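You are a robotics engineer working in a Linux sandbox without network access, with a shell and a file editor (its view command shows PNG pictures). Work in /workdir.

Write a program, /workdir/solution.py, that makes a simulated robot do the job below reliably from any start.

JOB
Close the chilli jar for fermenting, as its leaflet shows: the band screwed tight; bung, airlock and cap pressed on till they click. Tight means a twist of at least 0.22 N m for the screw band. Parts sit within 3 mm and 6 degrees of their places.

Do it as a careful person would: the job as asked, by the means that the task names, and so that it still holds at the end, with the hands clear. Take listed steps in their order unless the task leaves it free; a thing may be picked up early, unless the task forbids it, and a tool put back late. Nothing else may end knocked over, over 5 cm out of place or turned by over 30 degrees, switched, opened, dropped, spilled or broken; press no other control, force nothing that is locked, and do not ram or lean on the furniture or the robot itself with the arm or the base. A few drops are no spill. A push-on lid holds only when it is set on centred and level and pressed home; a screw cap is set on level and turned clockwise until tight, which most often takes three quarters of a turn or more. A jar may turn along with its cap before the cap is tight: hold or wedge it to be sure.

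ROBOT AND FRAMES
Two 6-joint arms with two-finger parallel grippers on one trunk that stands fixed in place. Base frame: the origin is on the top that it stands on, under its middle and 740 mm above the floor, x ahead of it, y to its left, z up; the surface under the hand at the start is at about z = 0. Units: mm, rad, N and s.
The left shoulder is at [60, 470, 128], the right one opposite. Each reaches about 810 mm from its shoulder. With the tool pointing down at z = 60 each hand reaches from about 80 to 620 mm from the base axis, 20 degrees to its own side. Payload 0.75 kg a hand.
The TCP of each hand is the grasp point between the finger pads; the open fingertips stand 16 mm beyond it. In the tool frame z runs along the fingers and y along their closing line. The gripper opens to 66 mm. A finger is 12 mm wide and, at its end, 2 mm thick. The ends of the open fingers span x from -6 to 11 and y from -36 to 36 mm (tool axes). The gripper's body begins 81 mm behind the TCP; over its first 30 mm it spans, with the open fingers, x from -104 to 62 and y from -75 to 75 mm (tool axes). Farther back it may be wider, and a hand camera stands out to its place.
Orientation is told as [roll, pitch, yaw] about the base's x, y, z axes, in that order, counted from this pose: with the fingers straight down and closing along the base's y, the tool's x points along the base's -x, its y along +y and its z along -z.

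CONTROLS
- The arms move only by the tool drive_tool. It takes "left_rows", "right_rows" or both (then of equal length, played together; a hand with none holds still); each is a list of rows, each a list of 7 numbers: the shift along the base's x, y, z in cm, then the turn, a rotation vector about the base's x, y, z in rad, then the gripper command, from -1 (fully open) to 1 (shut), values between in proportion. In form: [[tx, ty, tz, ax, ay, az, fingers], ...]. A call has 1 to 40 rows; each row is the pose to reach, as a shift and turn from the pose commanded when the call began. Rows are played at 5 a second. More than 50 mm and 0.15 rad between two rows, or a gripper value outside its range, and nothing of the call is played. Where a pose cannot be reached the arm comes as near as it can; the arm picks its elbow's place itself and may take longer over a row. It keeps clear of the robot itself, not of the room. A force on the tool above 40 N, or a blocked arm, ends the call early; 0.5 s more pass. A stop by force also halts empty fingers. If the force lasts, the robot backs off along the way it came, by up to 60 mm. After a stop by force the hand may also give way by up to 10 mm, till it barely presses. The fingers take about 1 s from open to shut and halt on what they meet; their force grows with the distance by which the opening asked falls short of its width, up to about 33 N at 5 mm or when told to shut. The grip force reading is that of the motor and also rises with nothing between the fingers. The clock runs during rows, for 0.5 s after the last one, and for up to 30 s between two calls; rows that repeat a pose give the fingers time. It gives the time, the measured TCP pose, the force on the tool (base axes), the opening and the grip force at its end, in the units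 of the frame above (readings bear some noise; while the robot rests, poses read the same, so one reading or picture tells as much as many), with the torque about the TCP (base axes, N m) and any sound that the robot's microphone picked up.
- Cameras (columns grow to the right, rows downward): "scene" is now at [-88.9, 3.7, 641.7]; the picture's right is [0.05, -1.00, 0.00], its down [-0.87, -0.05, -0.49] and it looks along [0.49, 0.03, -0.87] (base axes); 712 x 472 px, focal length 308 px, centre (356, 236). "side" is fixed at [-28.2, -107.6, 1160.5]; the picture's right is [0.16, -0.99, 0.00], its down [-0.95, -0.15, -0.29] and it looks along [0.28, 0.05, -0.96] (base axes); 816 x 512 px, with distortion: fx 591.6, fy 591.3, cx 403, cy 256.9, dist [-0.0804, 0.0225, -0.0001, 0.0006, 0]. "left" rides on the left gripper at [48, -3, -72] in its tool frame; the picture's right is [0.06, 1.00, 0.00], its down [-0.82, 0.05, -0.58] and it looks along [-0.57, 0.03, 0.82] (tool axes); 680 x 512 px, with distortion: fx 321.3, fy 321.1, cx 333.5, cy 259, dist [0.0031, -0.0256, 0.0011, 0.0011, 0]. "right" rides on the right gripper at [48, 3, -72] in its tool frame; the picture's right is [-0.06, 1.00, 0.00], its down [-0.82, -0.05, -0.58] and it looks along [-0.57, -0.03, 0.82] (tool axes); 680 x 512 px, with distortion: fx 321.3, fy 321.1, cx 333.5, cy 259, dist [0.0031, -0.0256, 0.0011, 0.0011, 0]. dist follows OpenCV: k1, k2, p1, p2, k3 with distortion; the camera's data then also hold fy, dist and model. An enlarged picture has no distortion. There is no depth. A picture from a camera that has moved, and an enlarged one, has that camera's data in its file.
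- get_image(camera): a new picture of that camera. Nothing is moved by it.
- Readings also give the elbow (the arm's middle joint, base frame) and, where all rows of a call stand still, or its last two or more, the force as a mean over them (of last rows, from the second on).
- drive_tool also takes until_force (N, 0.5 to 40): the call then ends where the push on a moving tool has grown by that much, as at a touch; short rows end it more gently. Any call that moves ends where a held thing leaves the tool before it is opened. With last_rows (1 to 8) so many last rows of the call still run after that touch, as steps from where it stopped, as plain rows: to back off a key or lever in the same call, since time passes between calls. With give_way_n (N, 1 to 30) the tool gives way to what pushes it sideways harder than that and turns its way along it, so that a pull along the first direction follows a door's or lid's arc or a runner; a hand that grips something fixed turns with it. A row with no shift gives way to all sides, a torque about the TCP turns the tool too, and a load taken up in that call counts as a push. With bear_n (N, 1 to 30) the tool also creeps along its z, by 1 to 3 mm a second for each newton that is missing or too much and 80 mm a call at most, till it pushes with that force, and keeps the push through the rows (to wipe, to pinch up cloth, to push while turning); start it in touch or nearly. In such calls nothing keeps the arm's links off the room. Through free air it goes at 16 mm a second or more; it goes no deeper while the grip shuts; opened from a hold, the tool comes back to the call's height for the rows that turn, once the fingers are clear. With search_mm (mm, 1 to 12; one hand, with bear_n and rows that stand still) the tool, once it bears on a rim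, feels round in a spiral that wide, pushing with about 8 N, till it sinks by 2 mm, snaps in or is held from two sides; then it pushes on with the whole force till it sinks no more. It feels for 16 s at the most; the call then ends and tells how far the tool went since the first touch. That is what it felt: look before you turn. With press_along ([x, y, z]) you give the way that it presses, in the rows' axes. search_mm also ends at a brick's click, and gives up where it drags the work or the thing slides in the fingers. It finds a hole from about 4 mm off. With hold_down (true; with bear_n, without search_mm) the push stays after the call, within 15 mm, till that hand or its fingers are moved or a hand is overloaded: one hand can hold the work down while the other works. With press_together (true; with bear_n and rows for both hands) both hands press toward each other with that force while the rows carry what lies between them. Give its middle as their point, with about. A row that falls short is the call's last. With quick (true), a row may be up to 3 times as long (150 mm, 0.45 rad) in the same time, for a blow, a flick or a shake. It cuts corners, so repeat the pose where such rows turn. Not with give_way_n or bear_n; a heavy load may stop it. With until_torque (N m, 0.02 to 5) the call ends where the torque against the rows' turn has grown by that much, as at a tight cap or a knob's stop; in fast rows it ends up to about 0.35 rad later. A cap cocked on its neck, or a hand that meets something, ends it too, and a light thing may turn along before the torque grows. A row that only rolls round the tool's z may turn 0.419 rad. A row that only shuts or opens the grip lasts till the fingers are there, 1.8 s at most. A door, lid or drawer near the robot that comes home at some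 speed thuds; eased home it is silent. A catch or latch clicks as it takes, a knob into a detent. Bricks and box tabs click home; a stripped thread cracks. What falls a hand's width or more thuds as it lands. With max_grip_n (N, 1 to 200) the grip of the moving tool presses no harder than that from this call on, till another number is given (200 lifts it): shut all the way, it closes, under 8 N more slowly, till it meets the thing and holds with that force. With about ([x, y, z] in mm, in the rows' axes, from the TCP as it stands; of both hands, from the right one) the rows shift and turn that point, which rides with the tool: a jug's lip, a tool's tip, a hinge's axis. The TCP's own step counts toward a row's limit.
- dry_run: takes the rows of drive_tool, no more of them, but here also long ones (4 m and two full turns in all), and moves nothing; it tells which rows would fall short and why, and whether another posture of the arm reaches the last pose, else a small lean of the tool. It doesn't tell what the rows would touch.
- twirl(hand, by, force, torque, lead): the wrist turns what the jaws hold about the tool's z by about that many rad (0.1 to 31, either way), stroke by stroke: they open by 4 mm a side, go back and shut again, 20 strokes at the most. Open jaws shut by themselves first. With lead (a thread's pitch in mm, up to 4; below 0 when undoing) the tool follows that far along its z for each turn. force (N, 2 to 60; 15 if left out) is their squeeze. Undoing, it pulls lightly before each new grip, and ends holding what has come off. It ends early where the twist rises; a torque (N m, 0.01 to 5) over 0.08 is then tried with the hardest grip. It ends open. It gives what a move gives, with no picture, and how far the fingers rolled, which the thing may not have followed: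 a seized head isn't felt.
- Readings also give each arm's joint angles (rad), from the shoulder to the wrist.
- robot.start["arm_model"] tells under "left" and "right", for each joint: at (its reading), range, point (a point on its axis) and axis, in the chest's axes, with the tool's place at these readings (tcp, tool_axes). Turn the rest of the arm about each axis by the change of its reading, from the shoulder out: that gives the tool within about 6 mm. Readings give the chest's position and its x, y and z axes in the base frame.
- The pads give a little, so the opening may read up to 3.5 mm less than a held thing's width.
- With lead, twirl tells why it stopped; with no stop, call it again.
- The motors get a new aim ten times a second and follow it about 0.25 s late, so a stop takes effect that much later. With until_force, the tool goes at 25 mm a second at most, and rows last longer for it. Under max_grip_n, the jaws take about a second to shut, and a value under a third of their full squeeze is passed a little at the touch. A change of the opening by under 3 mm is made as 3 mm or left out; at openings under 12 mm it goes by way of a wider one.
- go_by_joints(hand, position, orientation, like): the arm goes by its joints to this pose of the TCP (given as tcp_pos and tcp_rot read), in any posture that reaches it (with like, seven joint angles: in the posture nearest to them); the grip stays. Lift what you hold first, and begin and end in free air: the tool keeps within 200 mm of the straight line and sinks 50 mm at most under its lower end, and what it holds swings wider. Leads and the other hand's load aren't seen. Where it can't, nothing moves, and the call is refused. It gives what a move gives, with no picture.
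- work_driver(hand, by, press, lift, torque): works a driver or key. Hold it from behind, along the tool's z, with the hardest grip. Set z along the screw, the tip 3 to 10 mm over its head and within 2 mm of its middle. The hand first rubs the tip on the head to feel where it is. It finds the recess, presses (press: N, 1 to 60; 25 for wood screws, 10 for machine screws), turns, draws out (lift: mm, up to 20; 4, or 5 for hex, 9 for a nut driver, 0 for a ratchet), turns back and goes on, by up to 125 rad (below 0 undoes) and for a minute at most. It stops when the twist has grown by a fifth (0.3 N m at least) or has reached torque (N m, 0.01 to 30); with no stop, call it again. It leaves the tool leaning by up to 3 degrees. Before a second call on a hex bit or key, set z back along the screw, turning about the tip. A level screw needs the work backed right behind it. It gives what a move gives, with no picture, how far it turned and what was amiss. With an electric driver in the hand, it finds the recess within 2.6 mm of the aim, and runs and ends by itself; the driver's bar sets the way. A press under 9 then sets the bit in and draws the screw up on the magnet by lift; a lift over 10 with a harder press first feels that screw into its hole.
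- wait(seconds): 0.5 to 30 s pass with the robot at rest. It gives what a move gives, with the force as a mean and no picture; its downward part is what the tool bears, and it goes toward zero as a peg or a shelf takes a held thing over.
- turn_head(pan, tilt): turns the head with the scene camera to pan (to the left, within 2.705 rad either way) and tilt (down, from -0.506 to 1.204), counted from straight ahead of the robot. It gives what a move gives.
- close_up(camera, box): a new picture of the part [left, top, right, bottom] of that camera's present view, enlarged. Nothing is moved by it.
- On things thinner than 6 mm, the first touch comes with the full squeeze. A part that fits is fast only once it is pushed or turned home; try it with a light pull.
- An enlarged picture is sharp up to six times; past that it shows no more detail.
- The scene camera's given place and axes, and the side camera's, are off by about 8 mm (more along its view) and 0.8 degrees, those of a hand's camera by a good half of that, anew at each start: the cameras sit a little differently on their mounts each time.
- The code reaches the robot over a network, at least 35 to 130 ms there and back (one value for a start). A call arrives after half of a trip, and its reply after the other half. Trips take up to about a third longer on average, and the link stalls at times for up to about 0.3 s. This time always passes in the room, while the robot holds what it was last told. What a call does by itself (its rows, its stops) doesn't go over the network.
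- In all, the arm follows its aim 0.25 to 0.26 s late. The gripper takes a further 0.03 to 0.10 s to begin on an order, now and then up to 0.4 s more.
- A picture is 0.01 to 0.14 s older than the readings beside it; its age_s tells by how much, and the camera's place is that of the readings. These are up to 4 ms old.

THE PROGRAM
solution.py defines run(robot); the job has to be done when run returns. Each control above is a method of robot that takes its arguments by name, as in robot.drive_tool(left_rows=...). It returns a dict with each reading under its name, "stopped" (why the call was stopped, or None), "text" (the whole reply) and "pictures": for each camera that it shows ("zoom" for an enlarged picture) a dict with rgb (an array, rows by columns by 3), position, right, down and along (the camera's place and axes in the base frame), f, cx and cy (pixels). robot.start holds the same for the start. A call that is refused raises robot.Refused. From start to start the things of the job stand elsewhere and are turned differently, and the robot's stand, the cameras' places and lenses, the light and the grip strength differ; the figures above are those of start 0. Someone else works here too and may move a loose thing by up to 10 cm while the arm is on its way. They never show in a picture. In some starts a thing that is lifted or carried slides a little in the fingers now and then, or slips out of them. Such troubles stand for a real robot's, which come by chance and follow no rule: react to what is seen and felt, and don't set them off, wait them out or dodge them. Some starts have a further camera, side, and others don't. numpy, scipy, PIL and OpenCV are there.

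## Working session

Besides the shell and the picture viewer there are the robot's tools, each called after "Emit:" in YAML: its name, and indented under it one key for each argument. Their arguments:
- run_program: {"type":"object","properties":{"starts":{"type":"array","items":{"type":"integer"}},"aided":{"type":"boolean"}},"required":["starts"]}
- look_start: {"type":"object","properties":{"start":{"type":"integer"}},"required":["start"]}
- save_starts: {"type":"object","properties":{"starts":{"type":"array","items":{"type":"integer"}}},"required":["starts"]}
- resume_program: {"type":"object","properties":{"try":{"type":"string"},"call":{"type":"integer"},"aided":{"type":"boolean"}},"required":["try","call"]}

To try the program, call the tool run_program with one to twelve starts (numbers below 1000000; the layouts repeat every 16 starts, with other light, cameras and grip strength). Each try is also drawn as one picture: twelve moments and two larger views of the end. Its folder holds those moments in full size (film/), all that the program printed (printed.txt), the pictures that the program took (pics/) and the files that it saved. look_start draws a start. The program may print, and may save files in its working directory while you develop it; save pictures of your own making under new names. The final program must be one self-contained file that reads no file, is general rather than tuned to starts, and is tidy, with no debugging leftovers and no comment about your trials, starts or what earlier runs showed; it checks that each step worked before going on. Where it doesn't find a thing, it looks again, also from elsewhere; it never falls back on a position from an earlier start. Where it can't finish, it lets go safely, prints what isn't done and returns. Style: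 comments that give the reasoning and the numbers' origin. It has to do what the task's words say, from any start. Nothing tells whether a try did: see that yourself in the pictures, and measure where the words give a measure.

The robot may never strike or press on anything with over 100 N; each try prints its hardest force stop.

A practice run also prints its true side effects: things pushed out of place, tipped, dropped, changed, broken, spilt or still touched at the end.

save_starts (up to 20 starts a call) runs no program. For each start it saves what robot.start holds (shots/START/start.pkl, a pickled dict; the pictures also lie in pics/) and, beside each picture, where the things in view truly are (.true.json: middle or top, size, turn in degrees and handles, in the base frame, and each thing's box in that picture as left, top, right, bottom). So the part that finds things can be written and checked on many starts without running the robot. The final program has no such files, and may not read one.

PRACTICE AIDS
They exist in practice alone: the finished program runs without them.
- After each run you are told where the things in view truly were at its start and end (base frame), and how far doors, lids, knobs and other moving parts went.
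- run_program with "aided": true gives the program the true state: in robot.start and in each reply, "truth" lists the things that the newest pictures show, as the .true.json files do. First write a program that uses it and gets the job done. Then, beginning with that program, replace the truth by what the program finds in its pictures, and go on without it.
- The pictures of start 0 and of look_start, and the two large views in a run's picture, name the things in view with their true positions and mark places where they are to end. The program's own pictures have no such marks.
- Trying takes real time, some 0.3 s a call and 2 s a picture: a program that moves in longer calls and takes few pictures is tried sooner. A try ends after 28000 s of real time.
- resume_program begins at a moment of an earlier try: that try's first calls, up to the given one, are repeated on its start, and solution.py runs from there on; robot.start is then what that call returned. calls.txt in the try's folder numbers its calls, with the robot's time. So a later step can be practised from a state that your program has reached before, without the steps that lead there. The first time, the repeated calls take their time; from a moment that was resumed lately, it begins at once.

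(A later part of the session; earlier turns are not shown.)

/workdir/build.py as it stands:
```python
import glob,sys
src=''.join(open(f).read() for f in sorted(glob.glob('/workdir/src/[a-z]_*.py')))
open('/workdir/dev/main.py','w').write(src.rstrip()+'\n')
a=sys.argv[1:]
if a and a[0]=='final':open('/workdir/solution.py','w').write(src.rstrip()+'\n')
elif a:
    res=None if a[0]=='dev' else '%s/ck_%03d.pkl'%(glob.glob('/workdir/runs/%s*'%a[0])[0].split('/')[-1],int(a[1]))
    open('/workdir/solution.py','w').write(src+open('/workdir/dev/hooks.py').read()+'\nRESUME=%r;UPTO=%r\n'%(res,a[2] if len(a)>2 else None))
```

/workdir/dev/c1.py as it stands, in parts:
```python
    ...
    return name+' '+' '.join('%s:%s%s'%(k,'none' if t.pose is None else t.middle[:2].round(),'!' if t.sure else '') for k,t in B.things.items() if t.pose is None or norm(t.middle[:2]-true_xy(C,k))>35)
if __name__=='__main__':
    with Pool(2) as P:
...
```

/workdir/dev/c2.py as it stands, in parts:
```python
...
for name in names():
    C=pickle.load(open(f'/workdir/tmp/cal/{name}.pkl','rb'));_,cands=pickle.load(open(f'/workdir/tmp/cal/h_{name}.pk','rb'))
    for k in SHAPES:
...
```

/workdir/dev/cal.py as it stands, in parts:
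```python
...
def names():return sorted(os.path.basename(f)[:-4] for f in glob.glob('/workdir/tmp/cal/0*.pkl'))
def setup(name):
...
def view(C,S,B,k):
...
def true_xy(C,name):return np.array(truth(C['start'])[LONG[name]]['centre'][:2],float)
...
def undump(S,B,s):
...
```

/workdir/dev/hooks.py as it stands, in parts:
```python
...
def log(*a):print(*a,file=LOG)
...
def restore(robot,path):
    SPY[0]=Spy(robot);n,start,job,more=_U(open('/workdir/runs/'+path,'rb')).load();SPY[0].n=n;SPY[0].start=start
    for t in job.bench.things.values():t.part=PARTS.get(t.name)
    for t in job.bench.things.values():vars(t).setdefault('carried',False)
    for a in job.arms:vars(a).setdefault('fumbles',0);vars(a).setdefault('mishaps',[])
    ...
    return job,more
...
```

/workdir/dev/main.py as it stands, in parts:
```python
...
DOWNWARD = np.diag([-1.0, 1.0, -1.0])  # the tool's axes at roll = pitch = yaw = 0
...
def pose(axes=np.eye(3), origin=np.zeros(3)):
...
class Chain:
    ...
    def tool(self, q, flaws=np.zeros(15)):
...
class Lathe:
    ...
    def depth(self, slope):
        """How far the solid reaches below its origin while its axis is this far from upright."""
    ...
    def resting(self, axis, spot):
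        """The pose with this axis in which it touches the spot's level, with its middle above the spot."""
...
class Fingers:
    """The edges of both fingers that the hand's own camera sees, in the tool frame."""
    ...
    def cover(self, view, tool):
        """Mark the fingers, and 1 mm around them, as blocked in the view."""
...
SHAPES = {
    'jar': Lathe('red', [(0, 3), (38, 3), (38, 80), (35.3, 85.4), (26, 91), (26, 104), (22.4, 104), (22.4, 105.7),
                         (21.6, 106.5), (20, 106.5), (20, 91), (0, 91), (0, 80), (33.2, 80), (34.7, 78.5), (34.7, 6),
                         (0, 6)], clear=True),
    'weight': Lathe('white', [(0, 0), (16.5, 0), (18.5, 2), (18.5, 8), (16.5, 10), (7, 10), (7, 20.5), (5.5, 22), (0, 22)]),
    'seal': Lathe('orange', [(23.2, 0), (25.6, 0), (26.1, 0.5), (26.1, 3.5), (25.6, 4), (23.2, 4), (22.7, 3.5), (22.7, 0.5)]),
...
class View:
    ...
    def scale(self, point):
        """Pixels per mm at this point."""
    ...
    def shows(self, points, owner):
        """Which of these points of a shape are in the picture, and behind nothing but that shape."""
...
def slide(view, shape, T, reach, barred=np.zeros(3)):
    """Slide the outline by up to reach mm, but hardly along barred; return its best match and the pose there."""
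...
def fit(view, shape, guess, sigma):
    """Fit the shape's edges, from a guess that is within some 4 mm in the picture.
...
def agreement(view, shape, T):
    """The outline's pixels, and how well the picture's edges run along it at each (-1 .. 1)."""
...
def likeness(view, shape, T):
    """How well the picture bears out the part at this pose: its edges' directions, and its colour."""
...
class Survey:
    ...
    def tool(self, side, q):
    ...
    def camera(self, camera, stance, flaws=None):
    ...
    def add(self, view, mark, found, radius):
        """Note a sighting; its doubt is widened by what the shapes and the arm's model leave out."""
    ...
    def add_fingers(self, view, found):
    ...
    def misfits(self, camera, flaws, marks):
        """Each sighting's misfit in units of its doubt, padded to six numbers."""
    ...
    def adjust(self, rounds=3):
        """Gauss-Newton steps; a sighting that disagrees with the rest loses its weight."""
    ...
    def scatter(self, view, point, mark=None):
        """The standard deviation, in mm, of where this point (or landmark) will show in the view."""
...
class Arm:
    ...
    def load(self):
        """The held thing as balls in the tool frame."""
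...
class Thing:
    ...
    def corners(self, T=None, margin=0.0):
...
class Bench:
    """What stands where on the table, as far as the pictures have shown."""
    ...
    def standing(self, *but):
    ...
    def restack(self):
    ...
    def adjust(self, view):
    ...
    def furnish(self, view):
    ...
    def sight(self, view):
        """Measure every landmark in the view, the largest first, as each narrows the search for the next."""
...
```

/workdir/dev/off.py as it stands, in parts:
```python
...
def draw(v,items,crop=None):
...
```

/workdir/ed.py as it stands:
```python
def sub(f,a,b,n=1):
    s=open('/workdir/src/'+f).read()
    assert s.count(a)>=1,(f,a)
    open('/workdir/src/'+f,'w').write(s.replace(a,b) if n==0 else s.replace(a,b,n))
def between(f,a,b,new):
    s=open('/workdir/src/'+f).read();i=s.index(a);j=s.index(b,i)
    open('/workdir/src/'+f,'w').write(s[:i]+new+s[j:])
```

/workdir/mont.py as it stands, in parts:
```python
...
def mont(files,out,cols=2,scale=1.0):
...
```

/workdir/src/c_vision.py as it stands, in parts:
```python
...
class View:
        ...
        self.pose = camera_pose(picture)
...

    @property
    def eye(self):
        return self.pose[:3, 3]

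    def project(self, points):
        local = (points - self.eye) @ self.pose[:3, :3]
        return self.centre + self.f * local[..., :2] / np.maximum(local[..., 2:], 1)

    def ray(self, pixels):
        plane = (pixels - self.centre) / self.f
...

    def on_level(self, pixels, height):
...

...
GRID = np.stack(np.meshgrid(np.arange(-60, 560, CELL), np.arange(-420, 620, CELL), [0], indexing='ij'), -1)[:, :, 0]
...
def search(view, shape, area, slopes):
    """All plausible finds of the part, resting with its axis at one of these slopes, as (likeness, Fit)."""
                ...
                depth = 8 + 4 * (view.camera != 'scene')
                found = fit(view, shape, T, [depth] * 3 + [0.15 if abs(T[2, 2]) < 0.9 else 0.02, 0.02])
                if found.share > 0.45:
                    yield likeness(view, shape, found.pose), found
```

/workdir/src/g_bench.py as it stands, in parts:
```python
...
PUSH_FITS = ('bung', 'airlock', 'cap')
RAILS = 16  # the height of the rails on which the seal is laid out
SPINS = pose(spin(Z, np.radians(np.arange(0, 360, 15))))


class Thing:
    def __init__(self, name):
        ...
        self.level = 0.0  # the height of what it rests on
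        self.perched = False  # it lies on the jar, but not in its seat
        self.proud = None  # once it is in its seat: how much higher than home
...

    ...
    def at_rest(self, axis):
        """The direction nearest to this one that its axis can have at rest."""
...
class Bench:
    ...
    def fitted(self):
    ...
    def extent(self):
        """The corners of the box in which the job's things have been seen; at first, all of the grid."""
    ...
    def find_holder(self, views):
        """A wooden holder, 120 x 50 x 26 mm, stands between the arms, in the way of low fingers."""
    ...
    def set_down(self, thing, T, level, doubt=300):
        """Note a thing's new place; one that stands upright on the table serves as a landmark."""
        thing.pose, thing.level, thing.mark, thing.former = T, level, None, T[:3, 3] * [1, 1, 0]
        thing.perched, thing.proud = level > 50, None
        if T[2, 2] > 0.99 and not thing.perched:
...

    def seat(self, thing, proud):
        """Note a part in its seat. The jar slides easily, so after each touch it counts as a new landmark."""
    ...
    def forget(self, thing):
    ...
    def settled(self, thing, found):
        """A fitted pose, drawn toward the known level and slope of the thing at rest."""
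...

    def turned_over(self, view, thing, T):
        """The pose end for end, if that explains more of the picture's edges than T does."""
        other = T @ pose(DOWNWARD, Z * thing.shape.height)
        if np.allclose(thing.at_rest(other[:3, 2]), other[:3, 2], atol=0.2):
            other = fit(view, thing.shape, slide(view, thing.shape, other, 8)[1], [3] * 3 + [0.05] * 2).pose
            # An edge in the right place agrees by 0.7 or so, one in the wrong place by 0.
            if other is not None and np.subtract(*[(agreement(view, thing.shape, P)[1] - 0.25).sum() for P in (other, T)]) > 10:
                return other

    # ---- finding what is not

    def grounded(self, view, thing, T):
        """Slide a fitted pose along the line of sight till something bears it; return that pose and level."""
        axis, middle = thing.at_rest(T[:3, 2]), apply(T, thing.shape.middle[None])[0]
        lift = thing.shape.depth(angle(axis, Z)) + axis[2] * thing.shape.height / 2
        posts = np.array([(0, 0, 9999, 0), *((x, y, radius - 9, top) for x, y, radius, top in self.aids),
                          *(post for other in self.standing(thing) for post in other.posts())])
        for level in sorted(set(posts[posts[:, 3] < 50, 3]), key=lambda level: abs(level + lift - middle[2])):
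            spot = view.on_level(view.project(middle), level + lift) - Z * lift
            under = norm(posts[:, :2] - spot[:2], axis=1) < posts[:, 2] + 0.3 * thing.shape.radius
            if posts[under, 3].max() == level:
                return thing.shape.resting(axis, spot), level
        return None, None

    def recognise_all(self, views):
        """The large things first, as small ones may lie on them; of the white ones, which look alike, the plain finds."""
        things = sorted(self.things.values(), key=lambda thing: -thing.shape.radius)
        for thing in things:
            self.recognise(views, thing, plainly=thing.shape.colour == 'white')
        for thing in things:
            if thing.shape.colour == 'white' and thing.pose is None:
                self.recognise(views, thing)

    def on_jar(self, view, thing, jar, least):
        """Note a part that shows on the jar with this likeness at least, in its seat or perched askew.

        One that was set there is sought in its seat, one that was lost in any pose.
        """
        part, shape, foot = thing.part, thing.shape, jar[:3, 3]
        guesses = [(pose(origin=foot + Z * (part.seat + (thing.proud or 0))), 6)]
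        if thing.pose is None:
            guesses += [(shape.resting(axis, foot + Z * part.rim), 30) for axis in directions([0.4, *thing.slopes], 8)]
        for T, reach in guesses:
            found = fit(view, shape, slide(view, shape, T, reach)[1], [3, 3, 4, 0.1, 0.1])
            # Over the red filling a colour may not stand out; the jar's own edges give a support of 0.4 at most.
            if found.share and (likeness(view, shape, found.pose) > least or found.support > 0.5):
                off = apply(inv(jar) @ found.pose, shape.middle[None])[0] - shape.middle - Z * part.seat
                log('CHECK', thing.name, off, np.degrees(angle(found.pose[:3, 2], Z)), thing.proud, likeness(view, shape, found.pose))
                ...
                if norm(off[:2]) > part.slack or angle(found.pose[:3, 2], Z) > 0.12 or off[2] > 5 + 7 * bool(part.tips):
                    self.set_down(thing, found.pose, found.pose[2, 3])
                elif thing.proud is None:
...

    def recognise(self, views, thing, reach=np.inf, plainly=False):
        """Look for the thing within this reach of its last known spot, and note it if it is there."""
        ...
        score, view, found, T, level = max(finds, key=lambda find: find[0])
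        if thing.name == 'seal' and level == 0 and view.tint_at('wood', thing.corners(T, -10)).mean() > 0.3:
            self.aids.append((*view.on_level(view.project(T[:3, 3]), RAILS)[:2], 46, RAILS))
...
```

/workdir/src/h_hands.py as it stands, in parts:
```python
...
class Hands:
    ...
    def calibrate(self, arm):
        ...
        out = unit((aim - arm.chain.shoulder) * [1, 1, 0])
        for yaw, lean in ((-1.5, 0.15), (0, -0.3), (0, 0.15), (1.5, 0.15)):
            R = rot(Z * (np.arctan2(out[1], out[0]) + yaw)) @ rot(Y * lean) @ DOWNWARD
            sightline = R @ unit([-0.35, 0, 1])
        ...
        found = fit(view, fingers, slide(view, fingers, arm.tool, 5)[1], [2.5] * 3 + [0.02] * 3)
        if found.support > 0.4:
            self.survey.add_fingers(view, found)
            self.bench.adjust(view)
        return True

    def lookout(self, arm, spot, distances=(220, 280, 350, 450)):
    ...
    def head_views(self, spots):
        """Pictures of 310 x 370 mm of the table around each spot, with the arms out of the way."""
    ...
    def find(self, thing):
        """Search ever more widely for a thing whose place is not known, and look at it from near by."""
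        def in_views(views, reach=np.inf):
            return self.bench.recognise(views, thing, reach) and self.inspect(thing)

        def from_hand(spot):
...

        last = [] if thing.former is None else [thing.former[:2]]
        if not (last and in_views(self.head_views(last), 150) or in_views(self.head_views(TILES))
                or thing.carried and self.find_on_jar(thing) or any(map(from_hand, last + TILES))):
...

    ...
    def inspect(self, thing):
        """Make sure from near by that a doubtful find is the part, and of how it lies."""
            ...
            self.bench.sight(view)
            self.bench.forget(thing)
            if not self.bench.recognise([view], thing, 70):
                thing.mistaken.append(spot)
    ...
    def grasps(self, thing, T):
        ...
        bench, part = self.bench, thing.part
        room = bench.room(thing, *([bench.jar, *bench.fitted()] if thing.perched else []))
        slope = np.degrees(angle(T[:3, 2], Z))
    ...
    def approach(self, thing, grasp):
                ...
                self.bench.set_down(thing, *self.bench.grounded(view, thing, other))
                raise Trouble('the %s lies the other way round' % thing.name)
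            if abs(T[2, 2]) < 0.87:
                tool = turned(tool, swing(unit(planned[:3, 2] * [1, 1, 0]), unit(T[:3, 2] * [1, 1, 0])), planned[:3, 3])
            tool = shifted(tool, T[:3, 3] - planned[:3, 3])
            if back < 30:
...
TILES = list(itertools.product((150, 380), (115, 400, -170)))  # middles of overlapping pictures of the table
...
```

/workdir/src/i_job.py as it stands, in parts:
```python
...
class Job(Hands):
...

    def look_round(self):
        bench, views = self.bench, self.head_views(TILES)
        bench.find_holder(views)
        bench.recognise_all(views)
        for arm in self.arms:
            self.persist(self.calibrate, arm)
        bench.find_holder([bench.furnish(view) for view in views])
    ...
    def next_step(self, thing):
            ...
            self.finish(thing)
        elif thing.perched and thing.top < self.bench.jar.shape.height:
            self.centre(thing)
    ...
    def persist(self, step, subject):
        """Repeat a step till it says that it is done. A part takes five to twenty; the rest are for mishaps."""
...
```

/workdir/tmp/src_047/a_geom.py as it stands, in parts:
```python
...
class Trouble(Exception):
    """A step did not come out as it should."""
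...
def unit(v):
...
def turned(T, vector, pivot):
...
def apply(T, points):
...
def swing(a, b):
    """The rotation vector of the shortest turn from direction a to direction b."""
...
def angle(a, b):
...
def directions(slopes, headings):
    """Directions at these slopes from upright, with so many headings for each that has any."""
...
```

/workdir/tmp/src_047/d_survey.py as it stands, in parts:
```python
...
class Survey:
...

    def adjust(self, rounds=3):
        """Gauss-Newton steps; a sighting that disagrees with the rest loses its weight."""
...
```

```bash
cd /workdir/dev; cat > c3.py <<'EOF'
from cal import *
import collections
R=collections.defaultdict(list)
for name in names():
    C=pickle.load(open(f'/workdir/tmp/cal/{name}.pkl','rb'));ns={v['n'] for v in C['views'][16:] if v['camera']!='scene' and 'zoom' in v['file']}
    L=open(f'/workdir/runs/{name}/log.txt',errors='ignore').read().split('\n');best={}
    for a,b in zip(L,L[1:]):
        m=re.match(r'  v(\d+) (\w+) sup ([\d.]+) sh ([\d.]+) at \[(.*?)\] ax \[(.*?)\]',a);k=re.match(r'  v(\d+) (\w+) like (-?[\d.]+)',b)
        if m and k and int(m[1]) in ns and m[2]==k[2]:
            P=np.array(m[5].split(),float);ax=np.radians(np.array(m[6].split(),float));mid=P+ax*SHAPES[m[2]].height/2
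            best.setdefault(int(m[1]),[]).append((m[2],float(k[3]),float(m[3]),mid,ax[2]))
    for n,l in best.items():
        nm=l[-1][0];x=max((e for e in l if e[0]==nm),key=lambda e:e[1]);ok=norm(x[3][:2]-true_xy(C,nm))<30
        R[nm,ok].append((x[1],x[2],name[4:],round(x[4])))
for k in sorted(R):
    l=sorted(R[k]);print(k,len(l),'median %.2f'%l[len(l)//2][0],*(l[:7] if k[1] else l[::-1][:9]))
EOF
python3 c3.py
```

```text
('airlock', np.False_) 4 median 0.43 (0.71, 0.55, 'start69', 0) (0.43, 0.38, 'start111', 0) (0.07, 0.23, 'start67', 0) (-0.0, 0.03, 'start95', 0)
('airlock', np.True_) 52 median 0.68 (0.37, 0.31, 'start57', 0) (0.45, 0.45, 'start69', 0) (0.47, 0.44, 'start71', 0) (0.53, 0.49, 'start55', 0) (0.54, 0.49, 'start103', 0) (0.55, 0.55, 'start93', 0) (0.58, 0.5, 'start65', 0)
('band', np.False_) 1 median 0.49 (0.49, 0.29, 'start110', 0)
('band', np.True_) 13 median 0.91 (0.58, 0.7, 'start58', 1) (0.59, 0.67, 'start69', 1) (0.89, 0.61, 'start94', 1) (0.89, 0.69, 'start87', 1) (0.9, 0.59, 'start51', 1) (0.91, 0.63, 'start65', 1) (0.91, 0.66, 'start101', 1)
('bung', np.False_) 2 median 0.59 (0.59, 0.39, 'start107', -1) (0.53, 0.29, 'start112', 0)
('bung', np.True_) 48 median 0.64 (0.34, 0.55, 'start83', 1) (0.36, 0.58, 'start99', 1) (0.37, 0.5, 'start67', 1) (0.42, 0.49, 'start51', 1) (0.42, 0.58, 'start115', 1) (0.42, 0.61, 'start56', 1) (0.44, 0.71, 'start88', 1)
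('cap', np.True_) 6 median 0.86 (0.62, 0.42, 'start111', 1) (0.79, 0.58, 'start107', 1) (0.79, 0.59, 'start63', 1) (0.86, 0.6, 'start57', 1) (0.89, 0.67, 'start105', 1) (0.91, 0.75, 'start87', 1)
('insert', np.True_) 12 median 0.73 (0.7, 0.48, 'start57', 1) (0.71, 0.53, 'start78', 1) (0.72, 0.5, 'start94', 1) (0.72, 0.56, 'start77', 1) (0.73, 0.52, 'start83', 1) (0.73, 0.53, 'start60', 1) (0.73, 0.55, 'start79', 1)
('weight', np.True_) 9 median 0.66 (0.61, 0.53, 'start77', 1) (0.64, 0.59, 'start106', 1) (0.64, 0.6, 'start78', 1) (0.66, 0.38, 'start90', -1) (0.66, 0.59, 'start74', 1) (0.71, 0.64, 'start107', 1) (0.72, 0.63, 'start105', 1)
```

```bash
cd /workdir/dev; cat > c4.py <<'EOF'
from cal import *
def fingers(S,B,v):
    F=Fingers(v.width);v.pose=S.camera(v.camera,v.stance);v.blocked[:]=0;v.solids=[]
    f=fit(v,F,slide(v,F,S.tool(v.camera,v.stance),5)[1],[2.5]*3+[.02]*3)
    if f.support>.4:S.add_fingers(v,f);B.adjust(v)
    return f.support
def recover(S,v):
    v.blocked[:]=0;v.pose=S.camera(v.camera,v.stance);Fingers(v.width).cover(v,S.tool(v.camera,v.stance));return v
def old(C,S,B,k):
    for i in range(4):B.sight(view(C,S,B,k+i))
    return fingers(S,B,view(C,S,B,k+4))
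def report(name,C,S,B,sups):
    out=[];bad=False
    for side,fs in zip(('left','right'),sups):
        q=np.array(C['stances'][side][-12:]+[v['stance'] for v in C['views'][6:16] if v['camera']==side]);ch=S.chains[side]
        A,R=ch.tool(q,S.flaws[side][6:]),ch.tool(q,C['flaws'][side][6:])
        dz=np.abs(A[:,2,3]-R[:,2,3]).max();tilt=np.degrees(norm(A[:,2,:3]-R[:,2,:3],axis=1).max())
        m=(S.misfits(side,S.flaws[side],np.array(S.marks))**2).sum(1)
        sc=np.mean([S.scatter(type('V',(),dict(camera=side,stance=x,pose=S.camera(side,x))),S.tool(side,x)[:3,3],B.jar.mark) for x in q[-5:]])
        out.append((len(m)-1,int((m>20).sum()),np.median(m) if len(m) else 99,dz,tilt,fs,sc))
    return out
def one(a):
    name,how=a;C,S,B=setup(name);undump(S,B,pickle.load(open(f'/workdir/tmp/cal/h_{name}.pk','rb'))[0]);B.restack()
    return name,report(name,C,S,B,[how(C,S,B,k) for k in (6,11)])
def go(how,sel=None,show=False):
    with Pool(2) as P:R=P.map(one,[(n,how) for n in names() if not sel or any(s in n for s in sel)])
    A=np.array([r for n,r in R]).reshape(-1,7)
    for n,r in R:
        if sel or any(x[0]<7 or x[1]>1 or x[3]>3.5 or x[4]>1.2 or x[5]<.45 for x in r):print(n,*['n%d out%d med%.1f dz%.1f tilt%.1f fing%.2f sc%.1f |'%x for x in r])
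    print('median',np.median(A,0),'p90',np.percentile(A,90,axis=0))
if __name__=='__main__':go(old)
EOF
time python3 c4.py
```

```text
030_start53 n17 out1 med0.4 dz0.6 tilt0.4 fing0.69 sc0.9 | n19 out0 med0.4 dz1.0 tilt0.2 fing0.42 sc1.2 |
034_start59 n18 out0 med0.6 dz0.2 tilt0.2 fing0.55 sc0.8 | n16 out2 med0.9 dz1.2 tilt0.4 fing0.59 sc1.2 |
036_start66 n19 out0 med0.5 dz3.9 tilt0.3 fing0.57 sc0.8 | n17 out0 med0.5 dz0.5 tilt0.0 fing0.62 sc1.1 |
036_start75 n17 out0 med0.5 dz1.1 tilt0.4 fing0.63 sc0.8 | n16 out2 med0.7 dz3.4 tilt0.7 fing0.49 sc1.2 |
047_start92 n15 out0 med0.6 dz3.8 tilt0.6 fing0.64 sc0.8 | n13 out0 med0.5 dz0.8 tilt0.1 fing0.68 sc1.2 |
047_start93 n20 out0 med0.7 dz3.3 tilt0.6 fing0.65 sc0.8 | n16 out2 med0.9 dz0.9 tilt0.0 fing0.54 sc1.0 |
050_start107 n16 out0 med0.4 dz0.4 tilt0.1 fing0.67 sc0.8 | n16 out4 med1.3 dz0.8 tilt0.2 fing0.53 sc1.2 |
050_start110 n18 out2 med1.0 dz2.7 tilt0.4 fing0.62 sc0.8 | n20 out0 med0.4 dz1.2 tilt0.1 fing0.56 sc0.8 |
050_start111 n10 out0 med0.6 dz0.5 tilt0.2 fing0.69 sc1.2 | n5 out4 med52.1 dz15.8 tilt1.6 fing0.50 sc3.9 |
median [17.    0.    0.54  0.94  0.25  0.61  0.92] p90 [22.    1.    0.83  2.48  0.52  0.69  1.24]
real	1m33.844s
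user	2m47.306s
sys	0m4.156s
```

```bash
cd /workdir/dev; cat > c5.py <<'EOF'
from c4 import *
VERB=[False]
def mk(least,order,first,twice=False):
    def track(self, view, thing, slack=3.0):
        scatter = self.survey.scatter(view, thing.middle, thing.mark)
        T = slide(view, thing.shape, thing.pose, min(3 * scatter + slack, 45))[1]
        found = fit(view, thing.shape, T, [scatter + 3] * 3 + [0.05 if abs(T[2, 2]) > 0.9 else 0.1] * 2)
        lk=likeness(view, thing.shape, found.pose) if found.share else 0
        if VERB[0]:print(view.n,thing.name,'sc %.1f sup %.2f sh %.2f lk %.2f'%(scatter,found.support,found.share,lk),None if found.pose is None else (found.pose-thing.pose)[:3,3])
        if scatter>4 and least:return found if found.share>.2 and lk>least else None
        if found.share > 0.2 and (found.support > 0.25 or lk > 0.2):return found
    def sight(self, view):
        self.furnish(view)
        marks = [thing for thing in self.standing() if thing.mark is not None and view.shows(thing.corners(), thing.shape).mean() > 0.5]
        for thing in sorted(marks, key=lambda thing: (order and thing is self.jar,-thing.shape.span * view.scale(thing.middle))):
            found = thing.shape.span * view.scale(thing.middle) > 25 and self.track(view, thing)
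            if found:
                self.survey.add(view, thing.mark, found, thing.shape.radius);self.adjust(view)
    def how(C,S,B,k):
        Bench.track,Bench.sight=track,sight
        if first:s=fingers(S,B,view(C,S,B,k+4))
        V=[]
        for i in range(4):V.append(view(C,S,B,k+i));B.sight(V[-1])
        if twice:
            for v in V:
                S.sightings[v.camera]=[x for x in S.sightings[v.camera] if x[0] is not v.stance];B.sight(recover(S,v))
        return s if first else fingers(S,B,view(C,S,B,k+4))
    return how
def H(C,S,B,k):return mk(*ARGS)(C,S,B,k)
ARGS=eval(sys.argv[1])
if __name__=='__main__':
    VERB[0]='-v' in sys.argv;go(H,[a for a in sys.argv[2:] if a!='-v'])
EOF
python3 c5.py 0,0,0 start111 -v; for a in .3,0,0 .3,1,0 .3,1,1 .3,0,1; do python3 c5.py $a start111 | head -1; done
```

```text
15 jar sc 21.3 sup 0.39 sh 1.00 lk 0.56 [ 4.51  2.19 -8.92]
15 float sc 3.3 sup 0.56 sh 0.90 lk 0.68 [-3.14  3.01 -3.  ]
18 jar sc 5.6 sup 0.47 sh 1.00 lk 0.47 [  4.53 -10.92   3.51]
18 float sc 2.6 sup 0.66 sh 1.00 lk 0.84 [ 0.7 -1.5 -2.3]
18 insert sc 3.7 sup 0.20 sh 0.91 lk 0.06 [-12.    -7.99  -1.48]
18 weight sc 4.2 sup 0.57 sh 1.00 lk 0.65 [-2.67  0.09 -0.84]
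20 jar sc 2.4 sup 0.16 sh 1.00 lk 0.04 [ 1.39 -5.95  3.85]
20 float sc 2.6 sup 0.63 sh 1.00 lk 0.90 [-0.14 -0.49 -2.63]
20 weight sc 2.5 sup 0.57 sh 1.00 lk 0.70 [-0.34 -0.29 -0.07]
20 cap sc 2.5 sup 0.67 sh 0.69 lk 0.74 [-0.09 -0.97 -0.46]
23 jar sc 1.6 sup 0.04 sh 1.00 lk -0.00 [-3.28  5.42  0.42]
23 seal sc 2.2 sup 0.47 sh 1.00 lk 0.38 [ 0.2   0.77 -2.2 ]
23 float sc 1.5 sup 0.57 sh 0.85 lk 0.87 [-0.92 -0.36 -1.66]
31 jar sc 28.6 sup 0.07 sh 0.32 lk 0.01 [39.61  2.22 12.98]
31 bung sc 19.6 sup 0.58 sh 0.92 lk 0.74 [  4.92   3.32 -16.69]
34 jar sc 15.1 sup 0.31 sh 1.00 lk 0.30 [ 24.47 -34.33 -29.08]
34 insert sc 6.5 sup 0.85 sh 0.07 lk 0.53 [ 1.9  -0.77 -0.24]
34 band sc 8.8 sup 0.28 sh 1.00 lk 0.04 [-36.87  -8.54 -26.94]
37 jar sc 6.2 sup 0.24 sh 1.00 lk 0.25 [-14.98  -6.57  -7.67]
37 insert sc 4.9 sup 0.11 sh 1.00 lk 0.02 [5.63 6.33 4.45]
37 band sc 6.6 sup 0.03 sh 1.00 lk 0.01 [-27.35 -11.99 -11.92]
40 weight sc 5.4 sup 0.06 sh 0.86 lk 0.00 [-3.98 -8.04  0.94]
40 float sc 5.6 sup 0.41 sh 1.00 lk 0.11 [-0.79 20.13  4.85]
050_start111 n10 out0 med0.6 dz0.5 tilt0.2 fing0.69 sc1.2 | n5 out4 med52.1 dz15.8 tilt1.6 fing0.50 sc3.9 |
median [ 7.5   2.   26.34  8.16  0.9   0.59  2.57] p90 [ 9.5   3.6  46.97 14.31  1.48  0.67  3.64]
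050_start111 n10 out0 med0.6 dz0.3 tilt0.0 fing0.69 sc1.2 | n2 out1 med9.7 dz15.0 tilt1.6 fing0.65 sc4.5 |
050_start111 n10 out0 med0.6 dz0.3 tilt0.0 fing0.69 sc1.2 | n7 out0 med1.0 dz28.4 tilt3.0 fing0.66 sc1.5 |
050_start111 n12 out0 med0.5 dz1.1 tilt0.1 fing0.68 sc1.1 | n6 out0 med0.8 dz28.7 tilt3.2 fing0.66 sc1.5 |
050_start111 n12 out0 med0.5 dz0.5 tilt0.1 fing0.68 sc1.1 | n2 out1 med7.1 dz13.0 tilt2.4 fing0.66 sc5.2 |
```

```bash
cd /workdir/dev; cat > c6.py <<'EOF'
from c4 import *
name='050_start111';C,S,B=setup(name);undump(S,B,pickle.load(open(f'/workdir/tmp/cal/h_{name}.pk','rb'))[0]);B.restack()
print({k:t.pose[:3,3].round() for k,t in B.things.items()})
jar=B.jar;mk=jar.mark;jar.mark=None
for k in (6,7,8,9,11,12,13,14):B.sight(view(C,S,B,k))
print({k:t.pose[:3,3].round() for k,t in B.things.items()});print(S.flaws)
ims=[]
for k in (0,3,6,7,8,9,11,12,13):
    v=B.furnish(view(C,S,B,k));m,T=slide(v,jar.shape,jar.pose,40);f=fit(v,jar.shape,T,[3,3,3,.02,.02]);print(v.n,round(m,2),round(f.support,2),f.pose[:3,3] if f.share else None,round(likeness(v,jar.shape,f.pose),2))
    ims.append(draw(v,[(t.shape,t.pose) for t in B.standing()]))
mont(ims,'/workdir/tmp/a.png',3,.75)
EOF
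python3 c6.py
```

```text
{'jar': array([203., 155.,   0.]), 'weight': array([ 234., -113.,    0.]), 'seal': array([108., 292.,  16.]), 'insert': array([378., 129.,   0.]), 'band': array([316., 386.,  -0.]), 'bung': array([ 337., -160.,   13.]), 'airlock': array([462., -91.,  16.]), 'float': array([130., 135.,   0.]), 'cap': array([ 332., -175.,    0.])}
{'jar': array([203., 155.,   0.]), 'weight': array([ 242., -105.,   -0.]), 'seal': array([115., 300.,  16.]), 'insert': array([385., 138.,   0.]), 'band': array([323., 395.,  -0.]), 'bung': array([ 344., -150.,   13.]), 'airlock': array([462., -91.,  16.]), 'float': array([136., 144.,   0.]), 'cap': array([ 339., -166.,    0.])}
{'scene': array([-6.29, -6.98, -4.3 , -0.  , -0.01,  0.  ]), 'left': array([ 3.03, -0.01, -6.88,  0.  ,  0.  , -0.  , -0.  , -0.  , -0.01,  0.  ,  0.04,  0.04, -0.  ,  0.01,  0.  ,  0.03, -0.21, -0.45,  0.35,  0.76,  0.08]), 'right': array([ 0.37, -0.46, -3.92, -0.  , -0.  , -0.  , -0.01, -0.01,  0.01,  0.02,  0.01, -0.01,  0.  , -0.  ,  0.  ,  0.01, -0.16, -0.12, -0.01,  0.31, -0.19])}
5 0.64 0.53 [209.55 163.6    1.84] 0.63
8 0.61 0.54 [209.73 163.7    1.29] 0.63
15 0.53 0.39 [210.38 164.83  -0.04] 0.56
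18 0.44 0.47 [210.04 163.45  -0.49] 0.47
20 0.33 0.27 [217.37 125.56  12.85] 0.31
23 0.12 0.11 [211.19 123.26  -4.95] 0.05
31 0.13 0.06 [215.91 120.4   12.56] -0.02
34 0.31 0.29 [234.15 127.85 -19.18] 0.3
37 0.23 0.26 [227.1  117.63 -10.97] 0.31
```

View /workdir/tmp/a.png

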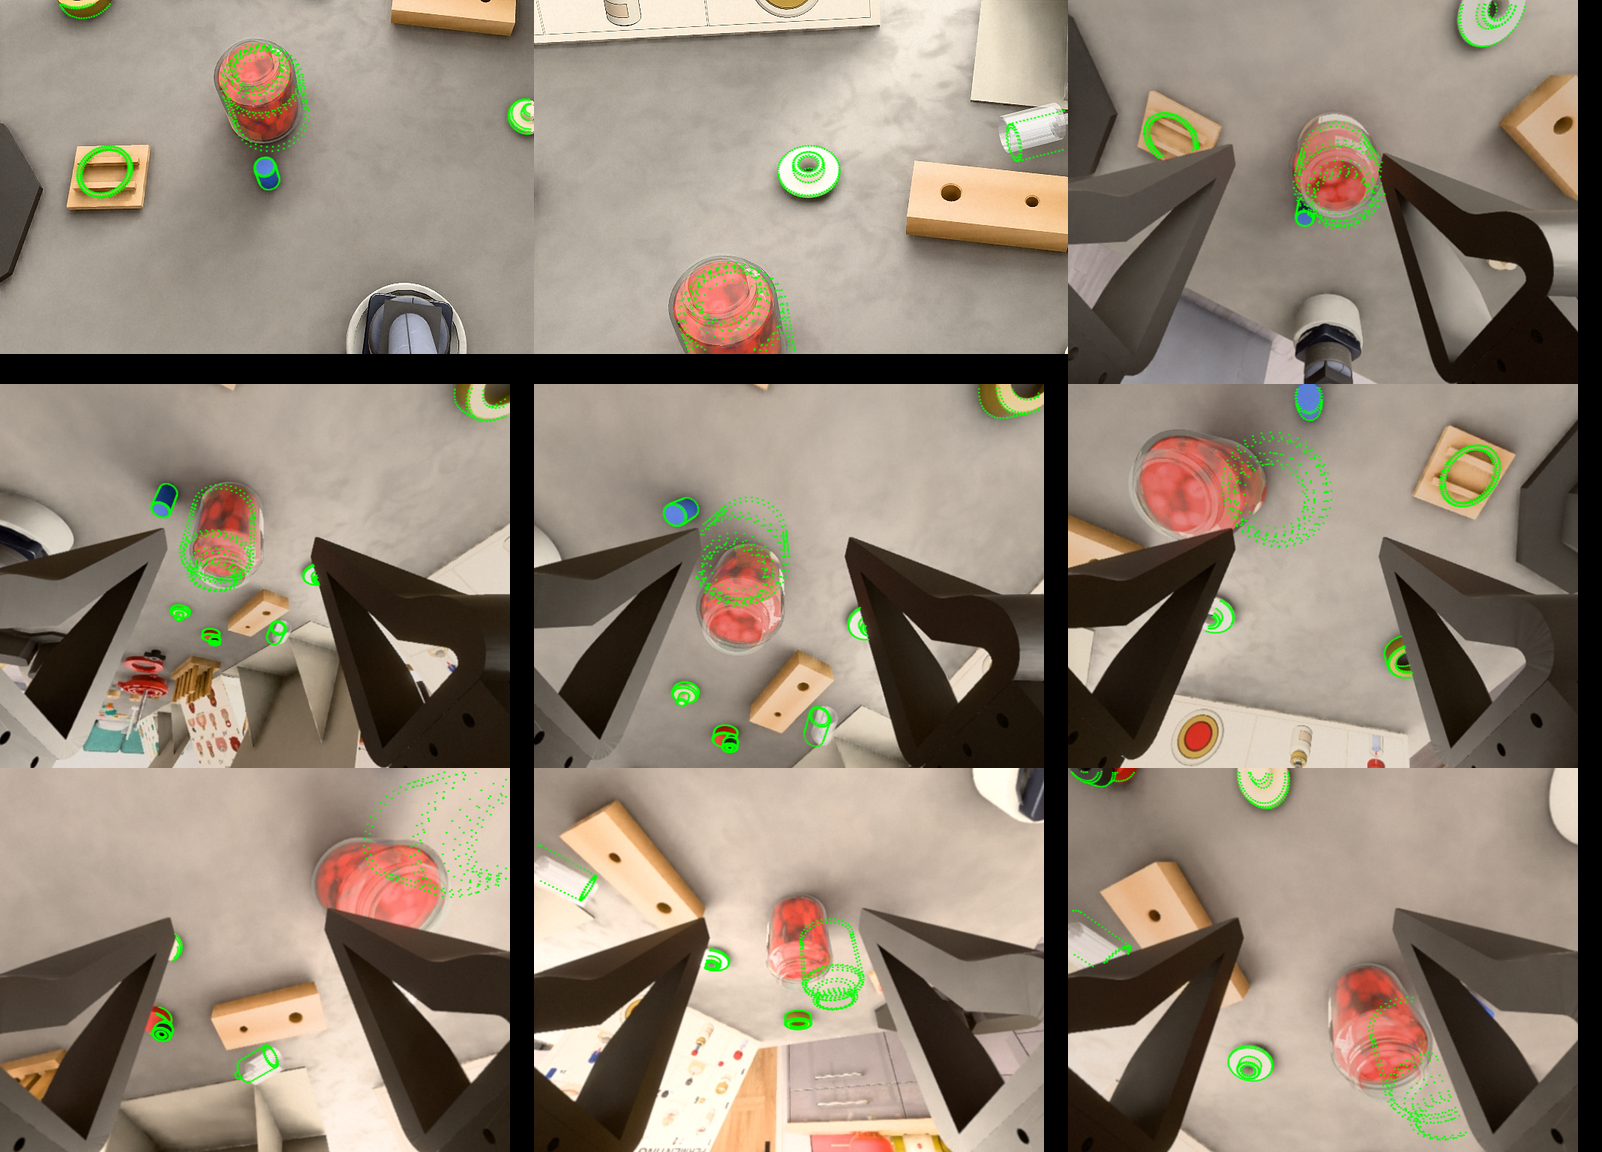

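```bash
cd /workdir; sed -n 1,81p src/a_geom.py | grep -n "def laid" -A8;  sed -n 1,81p src/a_geom.py | grep -n "def directions" -A8; cat > tmp/e.py <<'EOF'
from ed import *
# survey
sub('d_survey.py','''    def adjust(self, rounds=3):''','''    def accord(self, side):
        """How many of this hand's sightings agree with the rest, less those that are over 4.5 times their doubt off."""
        return np.sign(4.5 - norm(self.misfits(side, self.flaws[side], np.array(self.marks)), axis=1)).sum()

    def unlearn(self, side):
        self.sightings[side], self.fingers[side] = [], []
        self.flaws[side][:] = 0
        self.adjust()

    def adjust(self, rounds=3):''')
# things
sub('g_bench.py',"self.perched = False  # it lies on the jar, but not in its seat","self.perched = False  # it lies askew or on something unknown, so its pose is only as it was seen")
sub('g_bench.py','''    @property
    def astray(self):
        return self.part and (self.perched or self.pose is None and self.carried)
''','''    @property
    def aloft(self):
        """Whether it lies on the jar, but not in its seat."""
        return self.perched and self.middle[2] > 60

    @property
    def astray(self):
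        return self.aloft or self.pose is None and self.carried
''')
sub('g_bench.py','''        """Note a thing's new place; one that stands upright on the table serves as a landmark."""''','''        """Note a thing's new place; one that stands upright on a known level serves as a landmark."""''')
sub('g_bench.py',"thing.perched, thing.proud = level > 50, None","thing.perched, thing.proud = level is None, None")
sub('g_bench.py',"self.set_down(thing, found.pose, found.pose[2, 3])","self.set_down(thing, found.pose, None)")
between('g_bench.py','    def grounded(','    def on_jar(','''    def grounded(self, view, thing, T):
        """Slide a fitted pose along the line of sight till something bears it; return that pose and level.

        A thing that leans has no level, nor has one that a hand sees well above all that is known to be there.
        """
        shape, middle = thing.shape, apply(T, thing.shape.middle[None])[0]
        leans = angle(T[:3, 2], thing.at_rest(T[:3, 2])) > 0.2
        axis = T[:3, 2] if leans else thing.at_rest(T[:3, 2])
        lift = shape.depth(angle(axis, Z)) + axis[2] * shape.height / 2
        doubt = 6 + view.f / view.scale(middle) ** 2 / shape.radius  # a pixel of its radius is so much in depth
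        posts = np.array([(0, 0, 9999, 0), *((x, y, radius - 9, top) for x, y, radius, top in self.aids),
                          *(post for other in self.standing(thing) for post in other.posts())])
        for level in sorted(set(posts[posts[:, 3] < 50, 3]), key=lambda level: abs(level + lift - middle[2])):
            spot = view.on_level(view.project(middle), level + lift) - Z * lift
            under = norm(posts[:, :2] - spot[:2], axis=1) < posts[:, 2] + 0.3 * shape.radius
            if posts[under, 3].max() == level:
                if view.camera != 'scene' and (leans or doubt < middle[2] - lift - level < 50):
                    return T, None
                return shape.resting(axis, spot), None if leans else level
        return None, None

    def take_stock(self, views):
        """See which landmarks are still in their places, and look for everything else."""
        seen = [thing for view in views for thing in self.sight(view)]
        for thing in self.standing(*seen):
            if thing.mark is not None:
                self.forget(thing)
        self.find_holder(views)
        # The large things first, as small ones may lie on them; of the white ones, which look alike, the plain finds.
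        for wary in (True, False):
            for thing in sorted(self.things.values(), key=lambda thing: -thing.shape.radius):
                white = thing.shape.colour == 'white'
                if thing.pose is None and (wary or white):
                    self.recognise(views, thing, plainly=wary and white)

''')
between('g_bench.py','    def recognise(self','        if thing.name == \'seal\' and level == 0','''    def recognise(self, views, thing, reach=np.inf, least=-np.inf, plainly=False):
        """Look for the thing within this reach of its last known spot, and note the best find if it ranks above least."""
        area = self.open if thing.former is None else self.open & (norm(GRID - thing.former, axis=-1) < reach)
        alike = [other for other in self.standing(*self.fitted()) if other.shape.colour == thing.shape.colour]
        finds = []
        # True finds have a likeness of 0.4 (the glass jar) to 0.9. What is unusual ranks lower: an odd way of
        # lying (one that fell may also lean), lying on another thing, far out from the others, or where it was not.
        for slopes, handicap in [(thing.slopes[:1], 0), (thing.slopes[1:] + [LEANING] * thing.carried, 0.12)][:2 - plainly]:
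            for view in views if slopes and not any(find[0] > 0.5 for find in finds) else []:
                for score, found in search(self.furnish(view), thing.shape, area, slopes):
                    T, level = self.grounded(view, thing, found.pose)
                    if T is None or score < (0.55 if plainly else 0.33):
                        continue
                    middle = apply(T, thing.shape.middle[None])[0]
                    score -= handicap + 0.2 * (level != 0) + norm(middle[:2] - np.clip(middle[:2], *self.extent())) / 500
                    if score > 0.15 and all(norm((middle - other.middle)[:2]) > other.shape.radius + 5 for other in alike):
                        mistakes = sum(norm((middle - spot)[:2]) < 35 for spot in thing.mistaken)
                        finds.append((score - 0.3 * mistakes, view, found, T, level))
        if not any(find[0] > least for find in finds):
            return False
        score, view, found, T, level = max(finds, key=lambda find: find[0])
''')
sub('g_bench.py',"RAILS = 16  # the height of the rails on which the seal is laid out\n","RAILS = 16  # the height of the rails on which the seal is laid out\nLEANING = 0.4  # the slope of a part with one side on another part or on the jar's rim\n")
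sub('g_bench.py',"directions([0.4, *thing.slopes], 8)","directions([LEANING, *thing.slopes], 8)")
sub('c_vision.py','''                found = fit(view, shape, T, [depth] * 3 + [0.15 if abs(T[2, 2]) < 0.9 else 0.02, 0.02])
''','''                # One that lies may point any way; one that leans may do so by any slope, too.
                turns = [0.02] * 2 if abs(T[2, 2]) > 0.99 else [0.15] * 2 if T[2, 2] > 0.9 else [0.15, 0.02]
                found = fit(view, shape, T, [depth] * 3 + turns)
''')
# hands
sub('h_hands.py','''        for yaw, lean in ((-1.5, 0.15), (0, -0.3), (0, 0.15), (1.5, 0.15)):
''','''        for yaw, lean in np.roll([(-1.5, 0.15), (0, -0.3), (0, 0.15), (1.5, 0.15)], len(arm.mishaps), axis=0):
''')
sub('h_hands.py','''        if found.support > 0.4:
            self.survey.add_fingers(view, found)
            self.bench.adjust(view)
        return True
''','''        # Sound sightings agree nearly all, a dozen or more; a landmark that has been moved leads the rest astray.
        sound = found.support > 0.35 and self.survey.accord(arm.side) >= 5
        if sound:
            self.survey.add_fingers(view, found)
        else:
            self.survey.unlearn(arm.side)
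        self.bench.adjust(view)
        self.bench.take_stock(self.head_views(TILES))
        if not sound:
            raise Trouble("the %s hand's pictures do not agree" % arm.side)
        return True
''')
sub('h_hands.py','''        def in_views(views, reach=np.inf):
            return self.bench.recognise(views, thing, reach) and self.inspect(thing)
''','''        def in_views(views, **limits):
            return self.bench.recognise(views, thing, **limits) and self.inspect(thing)
''')
sub('h_hands.py',"in_views(self.head_views(last), 150)","in_views(self.head_views(last), reach=150, least=0.2)")
sub('h_hands.py','''            bench.forget(thing)
            raise Trouble('the %s is not where it was' % thing.name)''','''            (bench.forget if thing is bench.jar else bench.doubt)(thing)  # only a part may have been a shadow
            raise Trouble('the %s is not where it was' % thing.name)''')
sub('h_hands.py',"if thing.perched else []))","if thing.aloft else []))")
sub('h_hands.py','''            if abs(T[2, 2]) < 0.87:
                tool = turned(tool, swing(unit(planned[:3, 2] * [1, 1, 0]), unit(T[:3, 2] * [1, 1, 0])), planned[:3, 3])
''','''            if thing.perched or abs(T[2, 2]) < 0.87:
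                tool = turned(tool, swing(planned[:3, 2], T[:3, 2]), planned[:3, 3])
''')
sub('i_job.py',"elif thing.perched and thing.top","elif thing.aloft and thing.top")
between('i_job.py','    def look_round(','            try:','''    def look_round(self):
        self.bench.take_stock(self.head_views(TILES))
        for arm in self.arms:
            self.persist(self.calibrate, arm)
        for thing in self.bench.things.values():
''')
EOF
PYTHONPATH=. python3 tmp/e.py && python3 build.py dev; grep -n "perched\|\.level" src/*.py | cut -c1-170
```

```text
64:def laid(axis, origin):
65-    """A pose with its z along this axis, and its y level."""
66-    across = unit(np.cross(Z, axis)) if abs(axis[2]) < 0.99999 else Y
67-    return pose(np.c_[np.cross(across, axis), across, axis], origin)
68-
69-
70-def spin(axis, angles):
71-    return rot(np.multiply.outer(angles, axis))
72-
74:def directions(slopes, headings):
75-    """Directions at these slopes from upright, with so many headings for each that has any."""
76-    return [rot(Z * 2 * np.pi * k / headings) @ rot(Y * slope) @ Z for slope in slopes
77-            for k in range(headings if np.sin(slope) > 0.1 else 1)]
78-
79-
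80-# ---------------------------------------------------------------- the arm's kinematics
81-
src/g_bench.py:35:        self.level = 0.0  # the height of what it rests on
src/g_bench.py:36:        self.perched = False  # it lies askew or on something unknown, so its pose is only as it was seen
src/g_bench.py:49:        return self.perched and self.middle[2] > 60
src/g_bench.py:150:            if thing.level == RAILS and thing.name == 'seal':
src/g_bench.py:160:        thing.pose, thing.level, thing.mark, thing.former = T, level, None, T[:3, 3] * [1, 1, 0]
src/g_bench.py:161:        thing.perched, thing.proud = level is None, None
src/g_bench.py:162:        if T[2, 2] > 0.99 and not thing.perched:
src/g_bench.py:168:        thing.proud, thing.perched = proud, False
src/g_bench.py:172:        thing.pose, thing.mark, thing.proud, thing.perched = None, None, None, False
src/g_bench.py:228:        if thing.perched:
src/g_bench.py:232:        height = thing.level + thing.shape.depth(angle(want, Z))
src/g_bench.py:288:        """Note a part that shows on the jar with this likeness at least, in its seat or perched askew.
src/h_hands.py:219:            other = self.bench.turned_over(view, thing, T) if back < 30 and not thing.perched else None
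src/h_hands.py:223:            if thing.perched or abs(T[2, 2]) < 0.87:
src/h_hands.py:241:        thing.mark, thing.carried, thing.perched = None, True, False
```

```bash
cd /workdir; cat > tmp/e.py <<'EOF'
from ed import *
between('g_bench.py','    def turned_over(','    # ---- finding what is not','''    def turned_over(self, view, thing, T):
        """Note the thing end for end, if that explains more of the picture's edges than T does."""
        other = T @ pose(DOWNWARD, Z * thing.shape.height)
        if not thing.perched and np.allclose(thing.at_rest(other[:3, 2]), other[:3, 2], atol=0.2):
            found = fit(view, thing.shape, slide(view, thing.shape, other, 8)[1], [3] * 3 + [0.05] * 2)
            # An edge in the right place agrees by 0.7 or so, one in the wrong place by 0.
            if found.share and np.subtract(*[(agreement(view, thing.shape, P)[1] - 0.25).sum() for P in (found.pose, T)]) > 10:
                self.set_down(thing, self.settled(thing, found), thing.level, doubt=3)
                return True
        return False

''')
between('h_hands.py',"            other = self.bench.turned_over(","                raise Trouble('the %s lies the other","""            if back < 30 and self.bench.turned_over(view, thing, T):
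""")
sub('g_bench.py',"if thing.name == 'seal' and level == 0 and view","if thing.name == 'seal' and not (level or thing.carried) and view")
EOF
PYTHONPATH=. python3 tmp/e.py && python3 build.py dev; cd dev; cat > c7.py <<'EOF'
from c4 import *
def one(name):
    C,S,B=setup(name);undump(S,B,pickle.load(open(f'/workdir/tmp/cal/h_{name}.pk','rb'))[0]);B.restack();out=[];acc=[]
    L=open(f'/workdir/runs/{name}/log.txt',errors='ignore').read()
    for k,side in((6,'left'),(11,'right')):
        for i in range(4):B.sight(view(C,S,B,k+i))
        acc.append(S.accord(side));fingers(S,B,view(C,S,B,k+4))
    before={k:t.mark for k,t in B.things.items()};t0=time.process_time()
    B.take_stock([view(C,S,B,k) for k in range(6)]);t0=time.process_time()-t0
    out+=['RE:%s%s'%(k,None if t.pose is None else t.middle[:2].round()) for k,t in B.things.items() if t.mark!=before[k]]
    for k,d in enumerate(C['views']):
        if k>15 and d['camera']!='scene' and 'zoom' in d['file']:
            nm=re.findall(r'  v%d (\w+) like'%d['n'],L)
            if not nm:continue
            t=B.things[nm[-1]];v=view(C,S,B,k);B.sight(v);keep=(t.pose,t.level);B.forget(t);t.former=None
            ok=B.recognise([v],t)
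            if not ok or t.perched or norm(t.middle[:2]-true_xy(C,t.name))>25 or t.level:out.append('%s:%s'%(t.name,ok and (t.middle.round(),t.level)))
    return name,acc,round(t0),out
if __name__=='__main__':
    A=[]
    with Pool(2) as P:
        for n,acc,t,out in P.imap(one,[n for n in names() if len(sys.argv)<2 or any(a in n for a in sys.argv[1:])]):
            A+=acc
            if out or min(acc)<10:print(n,acc,t,*out,flush=True)
    print(sorted(A)[:15])
EOF
time timeout 575 python3 c7.py
```

```text
033_start63 [np.float64(17.0), np.float64(8.0)] 2 bung:(array([ 343., -148.,   22.]), np.float64(12.984094362492067)) cap:(array([ 348., -162.,   37.]), np.float64(30.992611626747745))
033_start69 [np.float64(17.0), np.float64(17.0)] 2 airlock:(array([-59., -63.,  16.]), np.float64(0.0))
036_start67 [np.float64(14.0), np.float64(13.0)] 2 airlock:False
041_start79 [np.float64(16.0), np.float64(8.0)] 2 bung:(array([ 343., -147.,   22.]), np.float64(13.013500422391393))
047_start95 [np.float64(16.0), np.float64(10.0)] 2 bung:(array([ 339., -147.,   22.]), np.float64(12.959390195554208)) airlock:False
050_start107 [np.float64(16.0), np.float64(10.0)] 2 bung:(array([264., -54.,  26.]), np.float64(17.24434666118459))
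050_start110 [np.float64(14.0), np.float64(20.0)] 3 RE:band[328. 205.] band:(array([553., 204.,  30.]), np.float64(0.0))
050_start111 [np.float64(10.0), np.float64(-3.0)] 2 bung:(array([ 333., -129.,   43.]), None) airlock:(array([434., -10.,  16.]), np.float64(0.0)) cap:(array([ 331., -144.,   28.]), None)
050_start112 [np.float64(20.0), np.float64(15.0)] 2 bung:(array([113., 323.,  28.]), np.float64(16.0))
[np.float64(-3.0), np.float64(8.0), np.float64(8.0), np.float64(10.0), np.float64(10.0), np.float64(10.0), np.float64(10.0), np.float64(10.0), np.float64(11.0), np.float64(11.0), np.float64(12.0), np.float64(12.0), np.float64(12.0), np.float64(12.0), np.float64(12.0)]
real	3m53.475s
user	7m33.951s
sys	0m3.491s
```

```bash
cd /workdir; cat > tmp/e.py <<'EOF'
from ed import *
sub('g_bench.py',"*(post for other in self.standing(thing) for post in other.posts())])","*(post for other in self.standing(thing) if other.level == 0 for post in other.posts())])")
sub('g_bench.py',"self.level = 0.0  # the height of what it rests on","self.level = 0.0  # the height of what it rests on, if that is known")
EOF
PYTHONPATH=. python3 tmp/e.py; sed -i "s/for t in job.bench.things.values():vars(t).setdefault('carried',False)/for t in job.bench.things.values():vars(t).setdefault('bias',np.zeros(3))/" dev/hooks.py; ls runs/050_start110 | grep ck_ | head -8 | tr '\n' ' '
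```

```text
ck_052.pkl ck_074.pkl ck_092.pkl ck_095.pkl ck_111.pkl ck_114.pkl ck_159.pkl ck_187.pkl 
```

```bash
cd /workdir; python3 build.py 050_start110 114 band; tail -1 solution.py
```

```text
RESUME='050_start110/ck_114.pkl';UPTO='band'
```

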